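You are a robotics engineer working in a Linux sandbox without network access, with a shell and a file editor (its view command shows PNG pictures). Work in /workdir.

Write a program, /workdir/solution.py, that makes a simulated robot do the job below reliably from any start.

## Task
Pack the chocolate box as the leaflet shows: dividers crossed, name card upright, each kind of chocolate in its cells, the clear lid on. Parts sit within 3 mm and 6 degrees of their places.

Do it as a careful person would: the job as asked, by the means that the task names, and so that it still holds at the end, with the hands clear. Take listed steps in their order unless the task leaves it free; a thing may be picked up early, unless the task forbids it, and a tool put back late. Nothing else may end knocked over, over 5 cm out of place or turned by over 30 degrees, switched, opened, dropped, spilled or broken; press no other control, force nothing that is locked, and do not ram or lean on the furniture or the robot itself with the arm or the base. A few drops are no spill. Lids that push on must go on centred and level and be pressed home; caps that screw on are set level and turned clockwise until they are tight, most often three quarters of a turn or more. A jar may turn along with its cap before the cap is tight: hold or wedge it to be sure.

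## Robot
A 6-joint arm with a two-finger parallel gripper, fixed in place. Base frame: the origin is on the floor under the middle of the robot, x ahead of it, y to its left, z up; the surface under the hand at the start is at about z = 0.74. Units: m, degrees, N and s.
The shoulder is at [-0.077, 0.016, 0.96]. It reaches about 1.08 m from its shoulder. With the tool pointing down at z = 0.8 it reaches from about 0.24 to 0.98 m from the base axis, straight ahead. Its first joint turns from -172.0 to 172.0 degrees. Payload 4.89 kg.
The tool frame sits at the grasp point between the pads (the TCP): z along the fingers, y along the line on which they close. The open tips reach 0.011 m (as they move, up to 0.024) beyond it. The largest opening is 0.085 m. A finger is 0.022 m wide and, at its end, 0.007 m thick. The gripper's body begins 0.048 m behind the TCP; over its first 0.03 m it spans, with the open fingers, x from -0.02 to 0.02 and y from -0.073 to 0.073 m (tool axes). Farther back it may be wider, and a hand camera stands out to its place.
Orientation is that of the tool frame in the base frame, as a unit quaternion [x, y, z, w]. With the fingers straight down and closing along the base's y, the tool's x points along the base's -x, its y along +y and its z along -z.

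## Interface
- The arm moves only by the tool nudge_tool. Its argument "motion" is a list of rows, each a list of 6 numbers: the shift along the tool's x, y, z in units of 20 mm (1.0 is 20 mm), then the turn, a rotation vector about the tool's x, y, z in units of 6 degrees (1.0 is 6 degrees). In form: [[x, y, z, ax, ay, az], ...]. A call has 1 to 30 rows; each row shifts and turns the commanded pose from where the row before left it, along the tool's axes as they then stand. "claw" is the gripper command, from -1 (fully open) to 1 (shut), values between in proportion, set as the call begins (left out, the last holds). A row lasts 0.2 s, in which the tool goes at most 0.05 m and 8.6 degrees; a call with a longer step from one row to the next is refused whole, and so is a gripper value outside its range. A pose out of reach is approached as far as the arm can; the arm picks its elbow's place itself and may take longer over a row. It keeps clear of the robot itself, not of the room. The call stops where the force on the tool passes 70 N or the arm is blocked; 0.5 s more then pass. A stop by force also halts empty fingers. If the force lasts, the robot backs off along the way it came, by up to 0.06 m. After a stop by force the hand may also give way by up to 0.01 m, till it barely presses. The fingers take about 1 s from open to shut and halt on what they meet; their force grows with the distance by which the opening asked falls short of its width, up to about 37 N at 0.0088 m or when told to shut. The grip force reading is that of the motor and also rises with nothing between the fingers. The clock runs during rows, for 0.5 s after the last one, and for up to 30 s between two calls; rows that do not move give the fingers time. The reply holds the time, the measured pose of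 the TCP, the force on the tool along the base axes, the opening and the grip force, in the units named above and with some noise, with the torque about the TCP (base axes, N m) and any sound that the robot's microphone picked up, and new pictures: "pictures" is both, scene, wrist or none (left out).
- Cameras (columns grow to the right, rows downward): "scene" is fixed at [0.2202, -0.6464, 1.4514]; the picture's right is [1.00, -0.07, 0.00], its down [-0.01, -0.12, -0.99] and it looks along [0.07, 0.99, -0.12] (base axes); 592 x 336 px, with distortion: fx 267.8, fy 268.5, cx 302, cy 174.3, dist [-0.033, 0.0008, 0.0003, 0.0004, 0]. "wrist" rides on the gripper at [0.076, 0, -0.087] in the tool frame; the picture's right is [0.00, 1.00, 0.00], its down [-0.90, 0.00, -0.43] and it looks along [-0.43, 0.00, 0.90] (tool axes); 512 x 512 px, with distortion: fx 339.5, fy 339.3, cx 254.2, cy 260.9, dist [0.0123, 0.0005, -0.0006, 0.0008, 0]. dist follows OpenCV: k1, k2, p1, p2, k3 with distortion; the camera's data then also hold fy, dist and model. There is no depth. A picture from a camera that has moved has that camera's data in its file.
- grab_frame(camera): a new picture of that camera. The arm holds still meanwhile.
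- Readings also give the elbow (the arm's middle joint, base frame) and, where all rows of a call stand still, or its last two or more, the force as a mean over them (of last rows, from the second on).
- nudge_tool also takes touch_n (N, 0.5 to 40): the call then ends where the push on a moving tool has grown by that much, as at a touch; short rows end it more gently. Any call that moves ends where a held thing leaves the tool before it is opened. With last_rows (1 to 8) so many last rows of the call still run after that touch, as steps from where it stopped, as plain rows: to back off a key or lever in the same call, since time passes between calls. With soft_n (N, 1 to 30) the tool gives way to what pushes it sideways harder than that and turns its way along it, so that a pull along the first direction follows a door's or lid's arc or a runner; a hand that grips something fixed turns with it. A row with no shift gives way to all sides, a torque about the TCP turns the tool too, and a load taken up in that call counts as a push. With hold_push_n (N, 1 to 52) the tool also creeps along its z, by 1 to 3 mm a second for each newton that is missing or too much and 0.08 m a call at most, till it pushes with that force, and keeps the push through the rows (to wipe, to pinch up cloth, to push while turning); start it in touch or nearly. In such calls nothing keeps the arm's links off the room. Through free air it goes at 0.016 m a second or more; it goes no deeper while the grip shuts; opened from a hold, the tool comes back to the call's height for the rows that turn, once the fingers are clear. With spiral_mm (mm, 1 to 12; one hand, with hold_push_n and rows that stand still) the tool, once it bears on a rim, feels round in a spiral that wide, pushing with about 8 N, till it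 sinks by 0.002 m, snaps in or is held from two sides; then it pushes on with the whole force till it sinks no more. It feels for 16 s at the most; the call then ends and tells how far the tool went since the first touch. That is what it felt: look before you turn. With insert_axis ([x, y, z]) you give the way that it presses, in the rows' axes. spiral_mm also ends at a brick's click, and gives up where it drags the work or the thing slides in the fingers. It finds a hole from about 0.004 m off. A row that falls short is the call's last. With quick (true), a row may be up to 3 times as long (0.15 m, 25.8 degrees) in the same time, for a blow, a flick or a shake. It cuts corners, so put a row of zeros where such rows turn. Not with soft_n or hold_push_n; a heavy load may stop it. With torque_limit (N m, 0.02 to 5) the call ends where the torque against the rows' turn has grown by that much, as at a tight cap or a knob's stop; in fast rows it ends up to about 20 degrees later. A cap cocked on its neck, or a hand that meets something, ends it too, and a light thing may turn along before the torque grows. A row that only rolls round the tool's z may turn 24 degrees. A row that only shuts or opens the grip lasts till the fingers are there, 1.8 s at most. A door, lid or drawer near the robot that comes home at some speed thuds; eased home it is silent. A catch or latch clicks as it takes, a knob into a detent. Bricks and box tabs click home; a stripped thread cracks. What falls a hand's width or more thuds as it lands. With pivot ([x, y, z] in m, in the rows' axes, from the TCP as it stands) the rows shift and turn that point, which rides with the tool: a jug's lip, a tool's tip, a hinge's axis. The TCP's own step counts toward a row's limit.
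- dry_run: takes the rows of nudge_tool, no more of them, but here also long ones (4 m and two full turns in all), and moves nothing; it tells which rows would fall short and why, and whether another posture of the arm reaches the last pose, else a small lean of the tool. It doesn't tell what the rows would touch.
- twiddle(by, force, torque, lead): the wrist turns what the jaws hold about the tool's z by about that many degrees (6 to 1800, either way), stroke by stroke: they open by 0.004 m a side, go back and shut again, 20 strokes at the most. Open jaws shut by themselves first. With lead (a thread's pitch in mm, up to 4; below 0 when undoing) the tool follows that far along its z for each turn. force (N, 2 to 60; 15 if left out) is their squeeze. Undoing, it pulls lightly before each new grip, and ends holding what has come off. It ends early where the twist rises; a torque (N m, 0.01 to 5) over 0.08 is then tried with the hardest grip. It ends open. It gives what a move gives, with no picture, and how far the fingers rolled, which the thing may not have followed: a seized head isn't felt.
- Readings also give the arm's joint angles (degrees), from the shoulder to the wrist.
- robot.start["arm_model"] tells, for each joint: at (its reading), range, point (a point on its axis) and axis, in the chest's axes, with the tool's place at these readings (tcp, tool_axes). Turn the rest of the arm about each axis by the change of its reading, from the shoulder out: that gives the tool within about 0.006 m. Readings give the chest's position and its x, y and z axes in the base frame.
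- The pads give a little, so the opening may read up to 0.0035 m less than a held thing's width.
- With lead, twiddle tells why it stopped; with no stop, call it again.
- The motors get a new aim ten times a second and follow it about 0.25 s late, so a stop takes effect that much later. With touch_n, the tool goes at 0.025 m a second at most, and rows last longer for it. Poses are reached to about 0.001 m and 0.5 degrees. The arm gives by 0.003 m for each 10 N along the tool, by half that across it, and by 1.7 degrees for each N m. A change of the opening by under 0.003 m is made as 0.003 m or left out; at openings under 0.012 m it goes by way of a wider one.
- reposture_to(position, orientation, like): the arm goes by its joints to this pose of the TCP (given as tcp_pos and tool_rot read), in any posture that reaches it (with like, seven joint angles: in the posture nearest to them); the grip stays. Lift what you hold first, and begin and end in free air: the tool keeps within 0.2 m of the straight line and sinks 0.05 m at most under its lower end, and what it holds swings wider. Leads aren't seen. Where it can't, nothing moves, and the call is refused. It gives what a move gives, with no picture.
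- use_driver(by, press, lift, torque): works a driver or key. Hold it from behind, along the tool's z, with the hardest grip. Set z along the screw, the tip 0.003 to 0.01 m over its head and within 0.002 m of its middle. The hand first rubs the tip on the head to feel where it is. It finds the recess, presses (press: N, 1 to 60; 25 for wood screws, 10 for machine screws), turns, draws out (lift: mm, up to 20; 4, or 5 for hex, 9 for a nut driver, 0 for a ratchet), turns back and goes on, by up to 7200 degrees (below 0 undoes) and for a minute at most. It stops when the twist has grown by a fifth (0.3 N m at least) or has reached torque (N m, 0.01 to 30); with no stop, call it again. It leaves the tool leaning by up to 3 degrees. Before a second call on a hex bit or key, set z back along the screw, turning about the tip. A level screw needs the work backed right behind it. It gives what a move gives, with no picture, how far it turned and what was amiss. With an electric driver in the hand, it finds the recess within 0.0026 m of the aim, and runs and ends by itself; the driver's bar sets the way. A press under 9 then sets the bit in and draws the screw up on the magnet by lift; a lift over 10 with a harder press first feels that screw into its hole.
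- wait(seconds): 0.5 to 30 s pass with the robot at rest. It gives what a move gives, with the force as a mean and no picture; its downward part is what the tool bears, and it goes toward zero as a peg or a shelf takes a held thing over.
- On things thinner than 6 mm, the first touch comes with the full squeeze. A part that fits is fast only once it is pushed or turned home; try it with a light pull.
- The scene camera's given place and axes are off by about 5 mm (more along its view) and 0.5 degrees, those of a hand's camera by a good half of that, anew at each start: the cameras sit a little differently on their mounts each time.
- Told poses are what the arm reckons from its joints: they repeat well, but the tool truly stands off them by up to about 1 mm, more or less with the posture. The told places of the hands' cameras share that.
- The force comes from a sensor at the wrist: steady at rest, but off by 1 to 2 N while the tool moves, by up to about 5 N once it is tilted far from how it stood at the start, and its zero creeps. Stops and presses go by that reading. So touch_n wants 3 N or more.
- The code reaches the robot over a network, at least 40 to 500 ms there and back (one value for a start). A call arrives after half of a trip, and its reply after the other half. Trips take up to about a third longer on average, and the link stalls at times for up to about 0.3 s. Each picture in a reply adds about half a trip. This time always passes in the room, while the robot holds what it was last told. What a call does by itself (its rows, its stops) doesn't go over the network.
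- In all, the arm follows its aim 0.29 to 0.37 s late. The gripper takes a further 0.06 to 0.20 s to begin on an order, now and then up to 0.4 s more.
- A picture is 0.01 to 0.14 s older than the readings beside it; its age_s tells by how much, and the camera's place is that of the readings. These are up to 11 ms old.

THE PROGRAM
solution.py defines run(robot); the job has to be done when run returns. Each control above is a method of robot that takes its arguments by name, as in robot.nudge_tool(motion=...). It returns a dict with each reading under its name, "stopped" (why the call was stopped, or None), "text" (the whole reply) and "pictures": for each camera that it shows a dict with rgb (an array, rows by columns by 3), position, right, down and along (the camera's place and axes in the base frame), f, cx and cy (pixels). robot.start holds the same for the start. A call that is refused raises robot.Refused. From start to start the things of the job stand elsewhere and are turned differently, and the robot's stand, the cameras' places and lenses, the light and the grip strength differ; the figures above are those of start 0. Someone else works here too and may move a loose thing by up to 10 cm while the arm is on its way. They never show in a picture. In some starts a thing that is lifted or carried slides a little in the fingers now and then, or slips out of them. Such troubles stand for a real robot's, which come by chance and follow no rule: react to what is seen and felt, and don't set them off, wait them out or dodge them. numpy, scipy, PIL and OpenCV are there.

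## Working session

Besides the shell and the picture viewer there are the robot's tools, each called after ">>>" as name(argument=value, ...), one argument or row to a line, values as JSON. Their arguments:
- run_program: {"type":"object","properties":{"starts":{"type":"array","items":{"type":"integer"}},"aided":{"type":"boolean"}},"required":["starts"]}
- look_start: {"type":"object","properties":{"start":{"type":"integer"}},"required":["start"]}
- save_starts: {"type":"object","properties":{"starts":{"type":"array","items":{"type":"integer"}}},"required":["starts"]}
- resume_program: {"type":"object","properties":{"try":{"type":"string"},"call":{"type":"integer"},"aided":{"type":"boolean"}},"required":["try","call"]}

Start 0 reads:
time_s: 0.0
tcp_pos: [-0.0184, 0.4794, 1.0417]
tool_rot: [0.0, 1.0, 0.001, 0.0]
contact_force: [0.0, 0.0, 0.0]
wrist_torque: [0.0, 0.0, 0.0]
width: 0.0853
grasp_force: 0.1
joint angles: [83.3, -1.6, 0.0, 106.6, 105.0, 90.0, 83.3]
elbow: [0.052, -0.0109, 1.3848]
chest position: [0.0, -0.0002, 0.9598]
chest axes: [[1.0, -0.0002, 0.0], [0.0002, 1.0, 0.0], [0.0, 0.0, 1.0]]
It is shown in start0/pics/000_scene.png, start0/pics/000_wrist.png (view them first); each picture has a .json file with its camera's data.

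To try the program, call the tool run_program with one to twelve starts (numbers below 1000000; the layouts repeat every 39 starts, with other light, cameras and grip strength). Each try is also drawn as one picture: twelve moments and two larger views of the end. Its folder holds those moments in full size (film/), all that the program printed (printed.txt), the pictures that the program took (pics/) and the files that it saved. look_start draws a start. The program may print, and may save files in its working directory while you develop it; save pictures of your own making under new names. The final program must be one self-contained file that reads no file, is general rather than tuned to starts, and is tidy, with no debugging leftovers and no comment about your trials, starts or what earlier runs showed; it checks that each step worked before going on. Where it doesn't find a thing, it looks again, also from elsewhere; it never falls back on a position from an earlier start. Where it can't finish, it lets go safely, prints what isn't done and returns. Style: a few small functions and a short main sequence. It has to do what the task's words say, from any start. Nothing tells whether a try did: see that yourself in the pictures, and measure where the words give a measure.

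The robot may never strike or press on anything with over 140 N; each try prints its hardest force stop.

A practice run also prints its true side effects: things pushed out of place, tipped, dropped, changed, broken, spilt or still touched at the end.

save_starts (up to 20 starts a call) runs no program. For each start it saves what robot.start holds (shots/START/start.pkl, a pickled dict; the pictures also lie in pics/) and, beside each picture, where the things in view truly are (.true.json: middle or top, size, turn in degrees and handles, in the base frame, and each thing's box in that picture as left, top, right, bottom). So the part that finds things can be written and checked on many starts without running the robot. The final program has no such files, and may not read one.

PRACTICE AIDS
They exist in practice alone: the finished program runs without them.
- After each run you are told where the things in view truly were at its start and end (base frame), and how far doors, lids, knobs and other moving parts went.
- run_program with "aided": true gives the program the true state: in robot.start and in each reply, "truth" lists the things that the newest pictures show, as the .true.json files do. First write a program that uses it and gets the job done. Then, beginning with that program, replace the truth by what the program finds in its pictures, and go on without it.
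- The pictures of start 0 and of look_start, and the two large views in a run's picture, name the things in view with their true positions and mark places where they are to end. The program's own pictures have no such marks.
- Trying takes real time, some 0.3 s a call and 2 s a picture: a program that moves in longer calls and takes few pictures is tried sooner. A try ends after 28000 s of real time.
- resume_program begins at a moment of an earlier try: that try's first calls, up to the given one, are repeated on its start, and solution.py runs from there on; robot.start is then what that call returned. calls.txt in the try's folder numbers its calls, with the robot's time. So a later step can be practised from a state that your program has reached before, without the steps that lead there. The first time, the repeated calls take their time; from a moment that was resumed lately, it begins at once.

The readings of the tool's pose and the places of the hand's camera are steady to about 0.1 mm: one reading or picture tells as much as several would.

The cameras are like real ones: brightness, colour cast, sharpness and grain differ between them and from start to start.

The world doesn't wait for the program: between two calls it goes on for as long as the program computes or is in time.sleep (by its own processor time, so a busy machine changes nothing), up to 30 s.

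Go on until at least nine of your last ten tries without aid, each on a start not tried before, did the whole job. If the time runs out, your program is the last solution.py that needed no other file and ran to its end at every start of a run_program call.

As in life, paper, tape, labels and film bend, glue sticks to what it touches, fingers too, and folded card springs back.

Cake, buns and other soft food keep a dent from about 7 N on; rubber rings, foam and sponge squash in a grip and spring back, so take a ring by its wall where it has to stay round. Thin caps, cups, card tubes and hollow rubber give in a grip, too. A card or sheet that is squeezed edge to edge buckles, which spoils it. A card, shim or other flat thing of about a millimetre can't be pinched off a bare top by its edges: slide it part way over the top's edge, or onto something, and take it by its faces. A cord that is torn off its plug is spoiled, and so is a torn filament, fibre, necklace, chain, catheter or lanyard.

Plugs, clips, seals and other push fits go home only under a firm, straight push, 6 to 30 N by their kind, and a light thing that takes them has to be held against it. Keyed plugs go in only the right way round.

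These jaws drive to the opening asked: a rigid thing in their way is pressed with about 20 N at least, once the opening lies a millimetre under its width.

```bash
cd /workdir; ls -laR . | head -50; cat start0/pics/*.json; nproc; python3 -c "import cv2, scipy, numpy; print(cv2.__version__, scipy.__version__, numpy.__version__)"
```

```text
.:
total 16
drwxr-xr-x  4 agent agent 4096 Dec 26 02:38 .
drwxr-xr-x 22 root  root  4096 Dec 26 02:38 ..
drwxr-xr-x  2 agent agent 4096 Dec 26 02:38 pics
drwxr-xr-x  3 agent agent 4096 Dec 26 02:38 start0

./pics:
total 8
drwxr-xr-x 2 agent agent 4096 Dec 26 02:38 .
drwxr-xr-x 4 agent agent 4096 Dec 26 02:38 ..

./start0:
total 12
drwxr-xr-x 3 agent agent 4096 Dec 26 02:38 .
drwxr-xr-x 4 agent agent 4096 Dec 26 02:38 ..
drwxr-xr-x 2 agent agent 4096 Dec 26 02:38 pics

./start0/pics:
total 660
drwxr-xr-x 2 agent agent   4096 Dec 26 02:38 .
drwxr-xr-x 3 agent agent   4096 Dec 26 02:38 ..
-rw-r--r-- 1 agent agent    276 Jan  1  1970 000_scene.json
-rw-r--r-- 1 agent agent 267301 Jan  1  1970 000_scene.png
-rw-r--r-- 1 agent agent    267 Jan  1  1970 000_wrist.json
-rw-r--r-- 1 agent agent 386954 Jan  1  1970 000_wrist.png
{"position": [0.2202, -0.6464, 1.4514], "right": [0.9972, -0.0748, 0.0], "down": [-0.0087, -0.1164, -0.9932], "along": [0.0743, 0.9904, -0.1167], "f": 267.8, "cx": 302.0, "cy": 174.3, "fy": 268.5, "dist": [-0.033, 0.0008, 0.0003, 0.0004, 0], "model": "radial", "age_s": 0.029}{"position": [-0.095, 0.4796, 1.1289], "right": [0.0004, 1.0, 0.0013], "down": [0.9028, -0.001, 0.43], "along": [0.43, 0.001, -0.9028], "f": 339.5, "cx": 254.2, "cy": 260.9, "fy": 339.3, "dist": [0.0123, 0.0005, -0.0006, 0.0008, 0], "model": "radial", "age_s": 0.054}2
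4.12.0 1.16.1 2.3.5
```

View /workdir/start0/pics/000_scene.png

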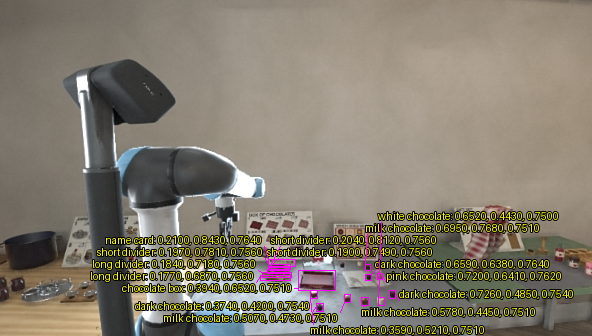

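View /workdir/start0/pics/000_wrist.png

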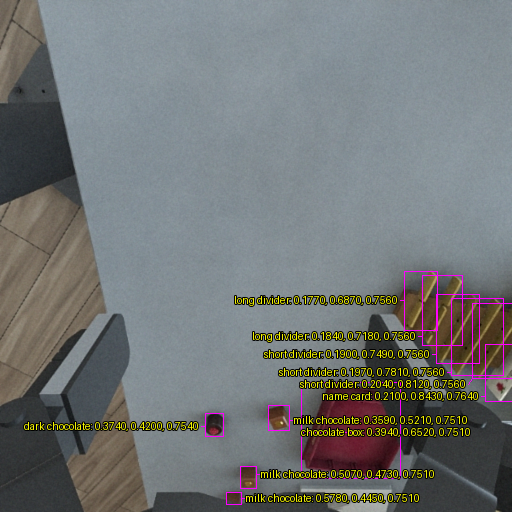

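>>> save_starts(
  starts=[0,1,2,3,4,5,6,7,8,9,10,11,12,13,14,15,16,17,18,19],
)

```text
shots/0: start.pkl, pics/000_scene.true.json, pics/000_wrist.true.json
shots/1: start.pkl, pics/000_scene.true.json, pics/000_wrist.true.json
shots/2: start.pkl, pics/000_scene.true.json, pics/000_wrist.true.json
shots/3: start.pkl, pics/000_scene.true.json, pics/000_wrist.true.json
shots/4: start.pkl, pics/000_scene.true.json, pics/000_wrist.true.json
shots/5: start.pkl, pics/000_scene.true.json, pics/000_wrist.true.json
shots/6: start.pkl, pics/000_scene.true.json, pics/000_wrist.true.json
shots/7: start.pkl, pics/000_scene.true.json, pics/000_wrist.true.json
shots/8: start.pkl, pics/000_scene.true.json, pics/000_wrist.true.json
shots/9: start.pkl, pics/000_scene.true.json, pics/000_wrist.true.json
shots/10: start.pkl, pics/000_scene.true.json, pics/000_wrist.true.json
shots/11: start.pkl, pics/000_scene.true.json, pics/000_wrist.true.json
shots/12: start.pkl, pics/000_scene.true.json, pics/000_wrist.true.json
shots/13: start.pkl, pics/000_scene.true.json, pics/000_wrist.true.json
shots/14: start.pkl, pics/000_scene.true.json, pics/000_wrist.true.json
shots/15: start.pkl, pics/000_scene.true.json, pics/000_wrist.true.json
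shots/16: start.pkl, pics/000_scene.true.json, pics/000_wrist.true.json
shots/17: start.pkl, pics/000_scene.true.json, pics/000_wrist.true.json
shots/18: start.pkl, pics/000_scene.true.json, pics/000_wrist.true.json
shots/19: start.pkl, pics/000_scene.true.json, pics/000_wrist.true.json
```

>>> look_start(
  start=1,
)

```text
time_s: 0.0
tcp_pos: [0.5625, 0.098, 1.0103]
tool_rot: [0.001, 1.0, 0.0, 0.0]
contact_force: [0.0, 0.0, 0.0]
wrist_torque: [0.0, 0.0, 0.0]
width: 0.0851
grasp_force: 0.0
joint angles: [-4.1, 3.4, 0.0, 106.3, 109.7, 90.0, -4.0]
elbow: [0.0862, 0.005, 1.3839]
chest position: [-0.0001, -0.0001, 0.9602]
chest axes: [[1.0, -0.0004, 0.0], [0.0004, 1.0, 0.0], [0.0, 0.0, 1.0]]
pictures: runs/002_start1/pics/000_scene.png, runs/002_start1/pics/000_wrist.png
```

View /workdir/runs/002_start1/pics/000_scene.png

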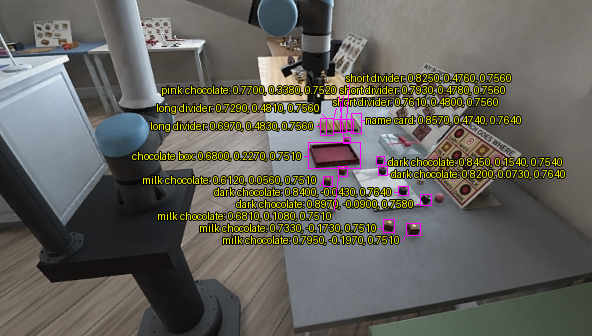

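View /workdir/runs/002_start1/pics/000_wrist.png

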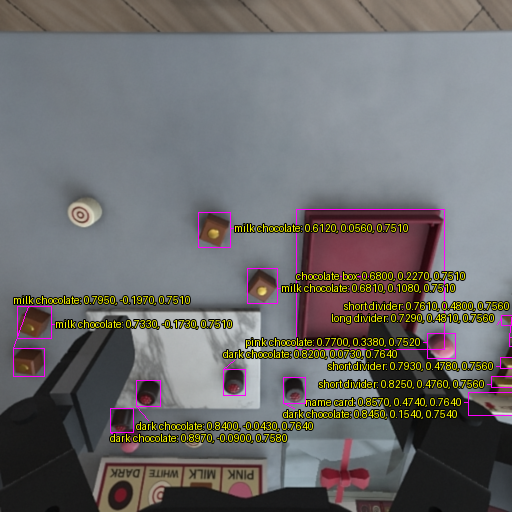

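```bash
cd /workdir; cat shots/0/pics/000_scene.true.json; echo; python3 -c "
import pickle
s=pickle.load(open('shots/0/start.pkl','rb'))
for k,v in s.items():
    if k!='pictures': print(k,v)
for k,v in s['pictures'].items():
    print(k,{a:(b if a!='rgb' else b.shape) for a,b in v.items()})
"
```

```text
{"time_s": 0.0, "things": [{"name": "chocolate box", "centre": [0.394, 0.652, 0.751], "size": [0.177, 0.145, 0.023], "yaw": -10.0, "tilt": 0, "foot_top_z": [0.74, 0.763], "box": [298, 270, 335, 290]}, {"name": "long divider", "centre": [0.177, 0.687, 0.756], "size": [0.159, 0.003, 0.016], "yaw": -12.0, "tilt": 0, "foot_top_z": [0.748, 0.764], "box": [260, 275, 290, 280]}, {"name": "long divider", "centre": [0.184, 0.718, 0.756], "size": [0.159, 0.003, 0.016], "yaw": -12.0, "tilt": 0, "foot_top_z": [0.748, 0.764], "box": [262, 272, 291, 277]}, {"name": "short divider", "centre": [0.19, 0.749, 0.756], "size": [0.118, 0.003, 0.016], "yaw": -12.0, "tilt": 0, "foot_top_z": [0.748, 0.764], "box": [267, 269, 289, 273]}, {"name": "short divider", "centre": [0.197, 0.781, 0.756], "size": [0.118, 0.003, 0.016], "yaw": -12.0, "tilt": 0, "foot_top_z": [0.748, 0.764], "box": [269, 267, 289, 270]}, {"name": "short divider", "centre": [0.204, 0.812, 0.756], "size": [0.118, 0.003, 0.016], "yaw": -12.0, "tilt": 0, "foot_top_z": [0.748, 0.764], "box": [271, 264, 290, 269]}, {"name": "name card", "centre": [0.21, 0.843, 0.764], "size": [0.158, 0.003, 0.032], "yaw": -12.0, "tilt": 0, "foot_top_z": [0.748, 0.78], "box": [268, 259, 295, 266]}, {"name": "dark chocolate", "centre": [0.374, 0.42, 0.754], "size": [0.027, 0.027, 0.027], "yaw": -148.0, "tilt": 0, "foot_top_z": [0.74, 0.767], "box": [316, 303, 323, 311]}, {"name": "dark chocolate", "centre": [0.659, 0.638, 0.764], "size": [0.027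, 0.027, 0.027], "yaw": 39.0, "tilt": 0, "foot_top_z": [0.75, 0.777], "box": [365, 274, 371, 280]}, {"name": "dark chocolate", "centre": [0.726, 0.485, 0.754], "size": [0.027, 0.027, 0.027], "yaw": 144.0, "tilt": 0, "foot_top_z": [0.74, 0.767], "box": [389, 290, 395, 298]}, {"name": "milk chocolate", "centre": [0.695, 0.768, 0.751], "size": [0.025, 0.025, 0.022], "yaw": 81.0, "tilt": 0, "foot_top_z": [0.74, 0.762], "box": [365, 264, 370, 270]}, {"name": "milk chocolate", "centre": [0.578, 0.445, 0.751], "size": [0.025, 0.025, 0.022], "yaw": 3.0, "tilt": 0, "foot_top_z": [0.74, 0.762], "box": [361, 297, 368, 305]}, {"name": "milk chocolate", "centre": [0.507, 0.473, 0.751], "size": [0.025, 0.025, 0.022], "yaw": 3.0, "tilt": 0, "foot_top_z": [0.74, 0.762], "box": [344, 294, 350, 302]}, {"name": "milk chocolate", "centre": [0.359, 0.521, 0.751], "size": [0.025, 0.025, 0.022], "yaw": -158.0, "tilt": 0, "foot_top_z": [0.74, 0.762], "box": [310, 290, 317, 298]}, {"name": "pink chocolate", "centre": [0.72, 0.641, 0.762], "size": [0.027, 0.027, 0.025], "yaw": 102.0, "tilt": 0, "foot_top_z": [0.75, 0.775], "box": [377, 273, 382, 279]}, {"name": "white chocolate", "centre": [0.652, 0.443, 0.75], "size": [0.027, 0.027, 0.021], "yaw": -35.0, "tilt": 0, "foot_top_z": [0.74, 0.761], "box": [378, 297, 384, 305]}]}
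stopped None
text time_s: 0.0
tcp_pos: [-0.0184, 0.4794, 1.0417]
tool_rot: [0.0, 1.0, 0.001, 0.0]
contact_force: [0.0, 0.0, 0.0]
wrist_torque: [0.0, 0.0, 0.0]
width: 0.0853
grasp_force: 0.1
joint angles: [83.3, -1.6, 0.0, 106.6, 105.0, 90.0, 83.3]
elbow: [0.052, -0.0109, 1.3848]
chest position: [0.0, -0.0002, 0.9598]
chest axes: [[1.0, -0.0002, 0.0], [0.0002, 1.0, 0.0], [0.0, 0.0, 1.0]]
time_s 0.0
tcp_pos [-0.0184, 0.4794, 1.0417]
tool_rot [0.0, 1.0, 0.001, 0.0]
contact_force [0.0, 0.0, 0.0]
wrist_torque [0.0, 0.0, 0.0]
width 0.0853
grasp_force 0.1
joint angles [83.3, -1.6, 0.0, 106.6, 105.0, 90.0, 83.3]
elbow [0.052, -0.0109, 1.3848]
chest position [0.0, -0.0002, 0.9598]
chest axes [[1.0, -0.0002, 0.0], [0.0002, 1.0, 0.0], [0.0, 0.0, 1.0]]
arm_model {'at': [83.3, -1.61, 0.0, 106.59, 105.03, 90.02, 83.29], 'range': [[-170.0, 170.0], [-95.0, 112.0], [0.0, 0.0], [2.0, 164.0], [-66.0, 273.0], [-170.0, 170.0], [-175.0, 175.0]], 'point': [[0.06, 0.0, 0.0], [-0.0771, 0.0161, 0.0], [-0.0771, 0.0161, 0.0], [0.0517, -0.0111, 0.4248], [0.0958, 0.365, 0.3235], [-0.0303, 0.3798, 0.3235], [-0.0186, 0.4793, 0.2236]], 'axis': [[0.0, 0.0, 1.0], [-0.9932, 0.1167, 0.0], [0.0, 0.0, 0.0], [-0.9932, 0.1167, 0.0], [0.9932, -0.1167, 0.0], [-0.1167, -0.9932, -0.0009], [0.0005, 0.0009, -1.0]], 'slides': [False, False, False, False, False, False, False], 'tcp': [-0.0185, 0.4794, 0.0816], 'tool_axes': [[-1.0, -0.0002, -0.0005], [-0.0002, 1.0, 0.0009], [0.0005, 0.0009, -1.0]]}
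scene {'position': array([ 0.2202, -0.6464,  1.4514]), 'right': array([ 0.9972, -0.0748,  0.    ]), 'down': array([-0.0087, -0.1164, -0.9932]), 'along': array([ 0.0743,  0.9904, -0.1167]), 'f': 267.8, 'cx': 302.0, 'cy': 174.3, 'fy': 268.5, 'dist': array([-0.033 ,  0.0008,  0.0003,  0.0004,  0.    ]), 'model': 'radial', 'age_s': 0.029, 'rgb': (336, 592, 3)}
wrist {'position': array([-0.095 ,  0.4796,  1.1289]), 'right': array([4.0e-04, 1.0e+00, 1.3e-03]), 'down': array([ 0.9028, -0.001 ,  0.43  ]), 'along': array([ 0.43  ,  0.001 , -0.9028]), 'f': 339.5, 'cx': 254.2, 'cy': 260.9, 'fy': 339.3, 'dist': array([ 0.0123,  0.0005, -0.0006,  0.0008,  0.    ]), 'model': 'radial', 'age_s': 0.054, 'rgb': (512, 512, 3)}
```

>>> save_starts(
  starts=[20,21,22,23,24,25,26,27,28,29,30,31,32,33,34,35,36,37,38],
)

```text
shots/20: start.pkl, pics/000_scene.true.json, pics/000_wrist.true.json
shots/21: start.pkl, pics/000_scene.true.json, pics/000_wrist.true.json
shots/22: start.pkl, pics/000_scene.true.json, pics/000_wrist.true.json
shots/23: start.pkl, pics/000_scene.true.json, pics/000_wrist.true.json
shots/24: start.pkl, pics/000_scene.true.json, pics/000_wrist.true.json
shots/25: start.pkl, pics/000_scene.true.json, pics/000_wrist.true.json
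shots/26: start.pkl, pics/000_scene.true.json, pics/000_wrist.true.json
shots/27: start.pkl, pics/000_scene.true.json, pics/000_wrist.true.json
shots/28: start.pkl, pics/000_scene.true.json, pics/000_wrist.true.json
shots/29: start.pkl, pics/000_scene.true.json, pics/000_wrist.true.json
shots/30: start.pkl, pics/000_scene.true.json, pics/000_wrist.true.json
shots/31: start.pkl, pics/000_scene.true.json, pics/000_wrist.true.json
shots/32: start.pkl, pics/000_scene.true.json, pics/000_wrist.true.json
shots/33: start.pkl, pics/000_scene.true.json, pics/000_wrist.true.json
shots/34: start.pkl, pics/000_scene.true.json, pics/000_wrist.true.json
shots/35: start.pkl, pics/000_scene.true.json, pics/000_wrist.true.json
shots/36: start.pkl, pics/000_scene.true.json, pics/000_wrist.true.json
shots/37: start.pkl, pics/000_scene.true.json, pics/000_wrist.true.json
shots/38: start.pkl, pics/000_scene.true.json, pics/000_wrist.true.json
```

```bash
cd /workdir; mkdir -p tmp; cat > mont.py <<'E'
import pickle, numpy as np, cv2, json
for name,cols,n in (('scene',3,12),('wrist',4,12)):
    ims=[]
    for i in range(39):
        s=pickle.load(open(f'shots/{i}/start.pkl','rb'))
        im=s['pictures'][name]['rgb'][:,:,::-1].copy()
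        cv2.putText(im,str(i),(5,25),0,0.8,(0,255,255),2)
        ims.append(im)
    for k in range(0,39,n):
        b=ims[k:k+n]
        while len(b)%cols: b.append(np.zeros_like(ims[0]))
        cv2.imwrite(f'tmp/m_{name}_{k}.png',np.vstack([np.hstack(b[j:j+cols]) for j in range(0,len(b),cols)]))
E
python3 mont.py; python3 - <<'E'
import pickle, json
for i in range(39):
    s=pickle.load(open(f'/workdir/shots/{i}/start.pkl','rb'))
    T={}
    for c in ('scene','wrist'):
        for t in json.load(open(f'/workdir/shots/{i}/pics/000_{c}.true.json'))['things']:
            T[(t['name'],tuple(t['centre']))]=t
    from collections import Counter
    print(i,s['tcp_pos'],s['tool_rot'],s['pictures']['scene']['position'],s['pictures']['scene']['rgb'].shape,s['pictures']['wrist']['f'],dict(Counter(k[0] for k in T)))
    for k,t in T.items():
        if 'chocolate box' in k[0] or 'card' in k[0] or 'lid' in k[0]: print('     ',t['name'],t['centre'],t['size'],t['yaw'],t['foot_top_z'])
E
```

```text
0 [-0.0184, 0.4794, 1.0417] [0.0, 1.0, 0.001, 0.0] [ 0.2202 -0.6464  1.4514] (336, 592, 3) 339.5 {'chocolate box': 1, 'long divider': 2, 'short divider': 3, 'name card': 1, 'dark chocolate': 3, 'milk chocolate': 4, 'pink chocolate': 1, 'white chocolate': 1}
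      chocolate box [0.394, 0.652, 0.751] [0.177, 0.145, 0.023] -10.0 [0.74, 0.763]
      name card [0.21, 0.843, 0.764] [0.158, 0.003, 0.032] -12.0 [0.748, 0.78]
1 [0.5625, 0.098, 1.0103] [0.001, 1.0, 0.0, 0.0] [ 0.4004 -0.6472  1.2897] (336, 592, 3) 339.5 {'chocolate box': 1, 'long divider': 2, 'short divider': 3, 'name card': 1, 'dark chocolate': 4, 'milk chocolate': 4, 'pink chocolate': 1}
      chocolate box [0.68, 0.227, 0.751] [0.177, 0.145, 0.023] 0.0 [0.74, 0.763]
      name card [0.857, 0.474, 0.764] [0.158, 0.003, 0.032] -93.0 [0.748, 0.78]
2 [0.3821, 0.4918, 1.0231] [0.0, 1.0, 0.0, 0.0] [0.0498 0.649  1.4484] (336, 592, 3) 339.5 {'chocolate box': 1, 'long divider': 2, 'short divider': 3, 'name card': 1, 'dark chocolate': 4, 'milk chocolate': 4, 'pink chocolate': 1}
      chocolate box [0.337, 0.615, 0.751] [0.177, 0.145, 0.023] -178.0 [0.74, 0.763]
      name card [0.125, 0.689, 0.764] [0.158, 0.003, 0.032] -8.0 [0.748, 0.78]
3 [0.3597, 0.301, 1.0053] [0.0, 1.0, 0.0, 0.001] [ 0.2212 -0.6467  1.2914] (336, 592, 3) 339.5 {'chocolate box': 1, 'long divider': 2, 'short divider': 3, 'name card': 1, 'dark chocolate': 4, 'milk chocolate': 4, 'pink chocolate': 1}
      chocolate box [0.406, 0.519, 0.751] [0.177, 0.145, 0.023] -45.0 [0.74, 0.763]
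      name card [0.248, 0.688, 0.764] [0.158, 0.003, 0.032] -51.0 [0.748, 0.78]
4 [0.3519, 0.3126, 1.0772] [0.0, 1.0, 0.0, 0.0] [ 0.053  -0.4984  1.2909] (336, 592, 3) 339.5 {'chocolate box': 1, 'long divider': 2, 'short divider': 3, 'name card': 1, 'dark chocolate': 4, 'milk chocolate': 4, 'pink chocolate': 1}
      chocolate box [0.705, 0.031, 0.751] [0.177, 0.145, 0.023] -90.0 [0.74, 0.763]
      name card [0.749, 0.215, 0.764] [0.158, 0.003, 0.032] -127.0 [0.748, 0.78]
5 [0.5225, 0.2152, 0.9831] [0.0, 1.0, 0.0, 0.0] [0.2201 0.4993 1.4484] (336, 592, 3) 339.5 {'chocolate box': 1, 'long divider': 2, 'short divider': 3, 'name card': 1, 'dark chocolate': 4, 'milk chocolate': 4, 'pink chocolate': 1}
      chocolate box [0.383, 0.589, 0.751] [0.177, 0.145, 0.023] -18.0 [0.74, 0.763]
      name card [0.131, 0.642, 0.764] [0.158, 0.003, 0.032] 20.0 [0.748, 0.78]
6 [0.1911, 0.541, 1.0022] [0.0, 1.0, -0.001, 0.0] [ 0.0514 -0.4968  1.4511] (336, 592, 3) 339.5 {'chocolate box': 1, 'long divider': 2, 'short divider': 3, 'name card': 1, 'dark chocolate': 4, 'milk chocolate': 4, 'pink chocolate': 1}
      chocolate box [0.328, 0.602, 0.751] [0.177, 0.145, 0.023] 5.0 [0.74, 0.763]
      name card [0.109, 0.745, 0.764] [0.158, 0.003, 0.032] -16.0 [0.748, 0.78]
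7 [0.5261, 0.1899, 1.0592] [0.0, 1.0, 0.0, 0.0] [ 0.4011 -0.6469  1.2905] (336, 592, 3) 339.5 {'chocolate box': 1, 'long divider': 2, 'short divider': 3, 'name card': 1, 'dark chocolate': 2, 'milk chocolate': 4, 'pink chocolate': 1, 'white chocolate': 1, 'clear lid': 1}
      chocolate box [0.412, 0.613, 0.751] [0.177, 0.145, 0.023] 2.0 [0.74, 0.763]
      name card [0.175, 0.685, 0.764] [0.158, 0.003, 0.032] 5.0 [0.748, 0.78]
      clear lid [0.433, 0.785, 0.767] [0.176, 0.144, 0.054] 0.0 [0.74, 0.794]
8 [0.1303, 0.4869, 1.0787] [0.0, 1.0, 0.0, 0.001] [0.3994 0.6495 1.4483] (336, 592, 3) 339.5 {'chocolate box': 1, 'long divider': 2, 'short divider': 3, 'name card': 1, 'dark chocolate': 4, 'milk chocolate': 4, 'pink chocolate': 1}
      chocolate box [0.262, 0.599, 0.751] [0.177, 0.145, 0.023] 0.0 [0.74, 0.763]
      name card [0.074, 0.733, 0.764] [0.158, 0.003, 0.032] -1.0 [0.748, 0.78]
9 [0.1722, 0.5317, 0.9888] [0.0, 1.0, -0.001, -0.001] [0.3997 0.4997 1.2883] (336, 592, 3) 339.5 {'chocolate box': 1, 'long divider': 2, 'short divider': 3, 'name card': 1, 'dark chocolate': 3, 'milk chocolate': 4, 'pink chocolate': 2}
      chocolate box [0.326, 0.596, 0.751] [0.177, 0.145, 0.023] 1.0 [0.74, 0.763]
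      name card [0.065, 0.604, 0.764] [0.158, 0.003, 0.032] 20.0 [0.748, 0.78]
10 [0.3759, 0.4137, 1.0728] [0.0, 1.0, 0.0, 0.0] [0.0513 0.502  1.2892] (336, 592, 3) 339.5 {'chocolate box': 1, 'long divider': 2, 'short divider': 3, 'name card': 1, 'dark chocolate': 4, 'milk chocolate': 4, 'pink chocolate': 1}
      chocolate box [0.347, 0.46, 0.751] [0.177, 0.145, 0.023] -170.0 [0.74, 0.763]
      name card [0.152, 0.657, 0.764] [0.158, 0.003, 0.032] -29.0 [0.748, 0.78]
11 [0.4913, 0.2497, 0.9955] [-0.001, 1.0, 0.001, -0.001] [0.0504 0.6486 1.4486] (336, 592, 3) 339.5 {'chocolate box': 1, 'long divider': 2, 'short divider': 3, 'name card': 1, 'dark chocolate': 4, 'milk chocolate': 4, 'pink chocolate': 1}
      chocolate box [0.276, 0.598, 0.751] [0.177, 0.145, 0.023] -4.0 [0.74, 0.763]
      name card [0.084, 0.638, 0.764] [0.158, 0.003, 0.032] -27.0 [0.748, 0.78]
12 [0.1274, 0.4634, 1.0319] [0.0, 1.0, 0.0, 0.0] [ 0.4008 -0.647   1.2901] (336, 592, 3) 339.5 {'chocolate box': 1, 'long divider': 2, 'short divider': 3, 'name card': 1, 'dark chocolate': 4, 'milk chocolate': 4, 'pink chocolate': 1}
      chocolate box [0.314, 0.655, 0.751] [0.177, 0.145, 0.023] 8.0 [0.74, 0.763]
      name card [0.028, 0.656, 0.764] [0.158, 0.003, 0.032] 28.0 [0.748, 0.78]
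13 [0.5151, 0.3727, 1.0567] [0.0, 1.0, 0.0, 0.0] [ 0.4014 -0.4976  1.2896] (336, 592, 3) 339.5 {'chocolate box': 1, 'long divider': 2, 'short divider': 3, 'name card': 1, 'dark chocolate': 4, 'milk chocolate': 4, 'pink chocolate': 1}
      chocolate box [0.275, 0.66, 0.751] [0.177, 0.145, 0.023] 5.0 [0.74, 0.763]
      name card [0.091, 0.699, 0.764] [0.158, 0.003, 0.032] -34.0 [0.748, 0.78]
14 [0.3901, -0.1912, 1.0299] [0.001, 1.0, -0.001, -0.001] [ 0.4022 -0.4989  1.4493] (336, 592, 3) 339.5 {'chocolate box': 1, 'long divider': 2, 'short divider': 3, 'name card': 1, 'dark chocolate': 4, 'milk chocolate': 4, 'pink chocolate': 1}
      chocolate box [0.807, 0.036, 0.751] [0.177, 0.145, 0.023] -87.0 [0.74, 0.763]
      name card [0.905, 0.266, 0.764] [0.158, 0.003, 0.032] -75.0 [0.748, 0.78]
15 [0.5343, 0.1681, 1.0786] [0.0, 1.0, 0.0, 0.0] [0.0519 0.5013 1.2892] (336, 592, 3) 339.5 {'chocolate box': 1, 'long divider': 2, 'short divider': 3, 'name card': 1, 'dark chocolate': 4, 'milk chocolate': 4, 'pink chocolate': 1}
      chocolate box [0.293, 0.626, 0.751] [0.177, 0.145, 0.023] -101.0 [0.74, 0.763]
      name card [0.114, 0.737, 0.764] [0.158, 0.003, 0.032] -19.0 [0.748, 0.78]
16 [0.0799, 0.4911, 1.0438] [0.0, 1.0, 0.0, 0.0] [ 0.2205 -0.4972  1.2897] (336, 592, 3) 339.5 {'chocolate box': 1, 'long divider': 2, 'short divider': 3, 'name card': 1, 'dark chocolate': 4, 'milk chocolate': 4, 'pink chocolate': 1}
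      chocolate box [0.32, 0.654, 0.751] [0.177, 0.145, 0.023] 0.0 [0.74, 0.763]
      name card [0.095, 0.665, 0.764] [0.158, 0.003, 0.032] 4.0 [0.748, 0.78]
17 [0.4248, 0.2361, 1.0661] [0.0, 1.0, 0.0, 0.0] [0.0521 0.4988 1.2892] (336, 592, 3) 339.5 {'chocolate box': 1, 'long divider': 2, 'short divider': 3, 'name card': 1, 'dark chocolate': 4, 'milk chocolate': 4, 'pink chocolate': 1}
      chocolate box [0.442, 0.433, 0.751] [0.177, 0.145, 0.023] -154.0 [0.74, 0.763]
      name card [0.416, 0.693, 0.764] [0.158, 0.003, 0.032] -59.0 [0.748, 0.78]
18 [0.2508, 0.5454, 1.0202] [0.0, 1.0, 0.001, 0.0] [0.4002 0.6504 1.2883] (336, 592, 3) 339.5 {'chocolate box': 1, 'long divider': 2, 'short divider': 3, 'name card': 1, 'dark chocolate': 4, 'milk chocolate': 4, 'pink chocolate': 1}
      chocolate box [0.328, 0.659, 0.751] [0.177, 0.145, 0.023] 0.0 [0.74, 0.763]
      name card [0.038, 0.766, 0.764] [0.158, 0.003, 0.032] 30.0 [0.748, 0.78]
19 [-0.0882, 0.6372, 1.0106] [0.0, 1.0, 0.0, 0.0] [0.3986 0.6504 1.4477] (336, 592, 3) 339.5 {'chocolate box': 1, 'long divider': 2, 'short divider': 3, 'name card': 1, 'dark chocolate': 4, 'milk chocolate': 3, 'pink chocolate': 2}
      chocolate box [0.375, 0.657, 0.751] [0.177, 0.145, 0.023] 5.0 [0.74, 0.763]
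      name card [0.15, 0.606, 0.764] [0.158, 0.003, 0.032] 23.0 [0.748, 0.78]
20 [0.2282, 0.5215, 0.9814] [0.0, 1.0, 0.0, 0.0] [0.3997 0.6481 1.2889] (336, 592, 3) 339.5 {'chocolate box': 1, 'long divider': 2, 'short divider': 3, 'name card': 1, 'dark chocolate': 4, 'milk chocolate': 4, 'pink chocolate': 1}
      chocolate box [0.562, 0.244, 0.751] [0.177, 0.145, 0.023] 132.0 [0.74, 0.763]
      name card [0.549, 0.632, 0.764] [0.158, 0.003, 0.032] -29.0 [0.748, 0.78]
21 [0.4102, 0.2621, 1.0424] [0.0, 1.0, 0.0, 0.0] [0.0512 0.649  1.4486] (336, 592, 3) 339.5 {'chocolate box': 1, 'long divider': 2, 'short divider': 3, 'name card': 1, 'dark chocolate': 4, 'milk chocolate': 4, 'pink chocolate': 1}
      chocolate box [0.291, 0.706, 0.751] [0.177, 0.145, 0.023] 5.0 [0.74, 0.763]
      name card [0.068, 0.855, 0.764] [0.158, 0.003, 0.032] 2.0 [0.748, 0.78]
22 [0.266, 0.3908, 1.0039] [-0.001, 1.0, 0.001, 0.0] [0.2207 0.5001 1.4484] (336, 592, 3) 339.5 {'chocolate box': 1, 'long divider': 2, 'short divider': 3, 'name card': 1, 'dark chocolate': 4, 'milk chocolate': 4, 'pink chocolate': 1}
      chocolate box [0.225, 0.538, 0.751] [0.177, 0.145, 0.023] -9.0 [0.74, 0.763]
      name card [0.025, 0.698, 0.764] [0.158, 0.003, 0.032] -9.0 [0.748, 0.78]
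23 [0.2027, 0.608, 1.0505] [0.001, 1.0, 0.0, 0.0] [ 0.2209 -0.6472  1.2899] (336, 592, 3) 339.5 {'chocolate box': 1, 'long divider': 2, 'short divider': 3, 'name card': 1, 'dark chocolate': 4, 'milk chocolate': 3, 'pink chocolate': 2}
      chocolate box [0.309, 0.666, 0.751] [0.177, 0.145, 0.023] -2.0 [0.74, 0.763]
      name card [0.054, 0.727, 0.764] [0.158, 0.003, 0.032] 28.0 [0.748, 0.78]
24 [0.2029, 0.6142, 1.0326] [0.001, 1.0, 0.0, -0.001] [ 0.05   -0.4966  1.451 ] (336, 592, 3) 339.5 {'chocolate box': 1, 'long divider': 2, 'short divider': 3, 'name card': 1, 'dark chocolate': 4, 'milk chocolate': 4, 'pink chocolate': 1}
      chocolate box [0.414, 0.604, 0.751] [0.177, 0.145, 0.023] -4.0 [0.74, 0.763]
      name card [0.227, 0.677, 0.764] [0.158, 0.003, 0.032] -22.0 [0.748, 0.78]
25 [0.1539, 0.6019, 1.0841] [0.001, 1.0, 0.0, -0.001] [ 0.051  -0.4966  1.2914] (336, 592, 3) 339.5 {'chocolate box': 1, 'long divider': 2, 'short divider': 3, 'name card': 1, 'dark chocolate': 4, 'milk chocolate': 4, 'pink chocolate': 1}
      chocolate box [0.539, 0.504, 0.751] [0.177, 0.145, 0.023] -37.0 [0.74, 0.763]
      name card [0.398, 0.741, 0.764] [0.158, 0.003, 0.032] -28.0 [0.748, 0.78]
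26 [0.2846, 0.3686, 1.0585] [0.0, 1.0, 0.0, 0.001] [ 0.0527 -0.6478  1.451 ] (336, 592, 3) 339.5 {'chocolate box': 1, 'long divider': 2, 'short divider': 3, 'name card': 1, 'dark chocolate': 4, 'milk chocolate': 4, 'pink chocolate': 1}
      chocolate box [0.424, 0.596, 0.751] [0.177, 0.145, 0.023] 4.0 [0.74, 0.763]
      name card [0.215, 0.776, 0.764] [0.158, 0.003, 0.032] -24.0 [0.748, 0.78]
27 [0.3678, 0.3006, 1.0071] [0.002, 1.0, 0.0, 0.0] [0.2201 0.5002 1.4483] (336, 592, 3) 339.5 {'chocolate box': 1, 'long divider': 2, 'short divider': 3, 'name card': 1, 'dark chocolate': 4, 'milk chocolate': 4, 'pink chocolate': 1}
      chocolate box [0.294, 0.571, 0.751] [0.177, 0.145, 0.023] 179.0 [0.74, 0.763]
      name card [0.076, 0.595, 0.764] [0.158, 0.003, 0.032] -2.0 [0.748, 0.78]
28 [0.5206, 0.3437, 1.0654] [0.0, 1.0, 0.0, -0.001] [0.2213 0.5005 1.2885] (336, 592, 3) 339.5 {'chocolate box': 1, 'long divider': 2, 'short divider': 3, 'name card': 1, 'dark chocolate': 4, 'milk chocolate': 4, 'pink chocolate': 1}
      chocolate box [0.425, 0.611, 0.751] [0.177, 0.145, 0.023] 4.0 [0.74, 0.763]
      name card [0.233, 0.641, 0.764] [0.158, 0.003, 0.032] -13.0 [0.748, 0.78]
29 [0.2775, 0.4877, 1.0573] [0.0, 1.0, 0.0, 0.0] [ 0.219  -0.4975  1.4495] (336, 592, 3) 339.5 {'chocolate box': 1, 'long divider': 2, 'short divider': 3, 'name card': 1, 'dark chocolate': 4, 'milk chocolate': 4, 'pink chocolate': 1}
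      chocolate box [0.325, 0.595, 0.751] [0.177, 0.145, 0.023] 96.0 [0.74, 0.763]
      name card [0.115, 0.618, 0.764] [0.158, 0.003, 0.032] 8.0 [0.748, 0.78]
30 [0.448, 0.4146, 1.0442] [0.0, 1.0, 0.0, 0.0] [ 0.2201 -0.4966  1.451 ] (336, 592, 3) 339.5 {'chocolate box': 1, 'long divider': 2, 'short divider': 3, 'name card': 1, 'dark chocolate': 4, 'milk chocolate': 4, 'pink chocolate': 1}
      chocolate box [0.42, 0.604, 0.751] [0.177, 0.145, 0.023] 0.0 [0.74, 0.763]
      name card [0.205, 0.584, 0.764] [0.158, 0.003, 0.032] -4.0 [0.748, 0.78]
31 [0.5824, 0.1752, 1.032] [0.0, 1.0, 0.0, 0.0] [ 0.2214 -0.6474  1.2898] (336, 592, 3) 339.5 {'chocolate box': 1, 'long divider': 2, 'short divider': 3, 'name card': 1, 'dark chocolate': 3, 'milk chocolate': 3, 'pink chocolate': 2, 'white chocolate': 1}
      chocolate box [0.432, 0.608, 0.751] [0.177, 0.145, 0.023] 1.0 [0.74, 0.763]
      name card [0.24, 0.732, 0.764] [0.158, 0.003, 0.032] -23.0 [0.748, 0.78]
32 [0.187, 0.4292, 0.9804] [0.0, 1.0, 0.001, -0.001] [0.3991 0.6494 1.2885] (336, 592, 3) 339.5 {'chocolate box': 1, 'long divider': 2, 'short divider': 3, 'name card': 1, 'dark chocolate': 4, 'milk chocolate': 4, 'pink chocolate': 1}
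      chocolate box [0.282, 0.599, 0.751] [0.177, 0.145, 0.023] -3.0 [0.74, 0.763]
      name card [0.051, 0.617, 0.764] [0.158, 0.003, 0.032] 15.0 [0.748, 0.78]
33 [0.4822, 0.2263, 1.0603] [0.0, 1.0, -0.001, -0.001] [0.2205 0.4998 1.4483] (336, 592, 3) 339.5 {'chocolate box': 1, 'long divider': 2, 'short divider': 3, 'name card': 1, 'dark chocolate': 4, 'milk chocolate': 4, 'pink chocolate': 1}
      chocolate box [0.32, 0.616, 0.751] [0.177, 0.145, 0.023] 0.0 [0.74, 0.763]
      name card [0.054, 0.693, 0.764] [0.158, 0.003, 0.032] 25.0 [0.748, 0.78]
34 [0.6341, 0.011, 1.0295] [-0.001, 1.0, 0.0, 0.0] [ 0.2233 -0.4997  1.2905] (336, 592, 3) 339.5 {'chocolate box': 1, 'long divider': 2, 'short divider': 3, 'name card': 1, 'dark chocolate': 4, 'milk chocolate': 4, 'pink chocolate': 1}
      chocolate box [0.781, 0.021, 0.751] [0.177, 0.145, 0.023] -90.0 [0.74, 0.763]
      name card [0.922, 0.241, 0.764] [0.158, 0.003, 0.032] -119.0 [0.748, 0.78]
35 [0.5486, 0.1163, 1.0673] [-0.001, 1.0, 0.0, 0.001] [0.0526 0.6502 1.4493] (336, 592, 3) 339.5 {'chocolate box': 1, 'long divider': 2, 'short divider': 3, 'name card': 1, 'dark chocolate': 4, 'milk chocolate': 4, 'pink chocolate': 1}
      chocolate box [0.457, 0.6, 0.751] [0.177, 0.145, 0.023] -8.0 [0.74, 0.763]
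      name card [0.231, 0.665, 0.764] [0.158, 0.003, 0.032] -16.0 [0.748, 0.78]
36 [0.5119, 0.3101, 1.0101] [0.0, 1.0, 0.0, 0.0] [0.0519 0.6487 1.2891] (336, 592, 3) 339.5 {'chocolate box': 1, 'long divider': 2, 'short divider': 3, 'name card': 1, 'dark chocolate': 4, 'milk chocolate': 4, 'pink chocolate': 1}
      chocolate box [0.42, 0.604, 0.751] [0.177, 0.145, 0.023] 0.0 [0.74, 0.763]
      name card [0.229, 0.59, 0.764] [0.158, 0.003, 0.032] 3.0 [0.748, 0.78]
37 [0.1477, 0.4479, 0.9951] [0.0, 1.0, 0.0, 0.0] [ 0.4005 -0.4966  1.291 ] (336, 592, 3) 339.5 {'chocolate box': 1, 'long divider': 2, 'short divider': 3, 'name card': 1, 'dark chocolate': 4, 'milk chocolate': 4, 'pink chocolate': 1}
      chocolate box [0.315, 0.607, 0.751] [0.177, 0.145, 0.023] 5.0 [0.74, 0.763]
      name card [0.038, 0.682, 0.764] [0.158, 0.003, 0.032] 15.0 [0.748, 0.78]
38 [0.1864, 0.4392, 1.0798] [0.0, 1.0, 0.0, 0.0] [0.0515 0.6486 1.2889] (336, 592, 3) 339.5 {'chocolate box': 1, 'long divider': 2, 'short divider': 3, 'name card': 1, 'dark chocolate': 4, 'milk chocolate': 4, 'pink chocolate': 1}
      chocolate box [0.37, 0.604, 0.751] [0.177, 0.145, 0.023] 0.0 [0.74, 0.763]
      name card [0.137, 0.705, 0.764] [0.158, 0.003, 0.032] 6.0 [0.748, 0.78]
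```

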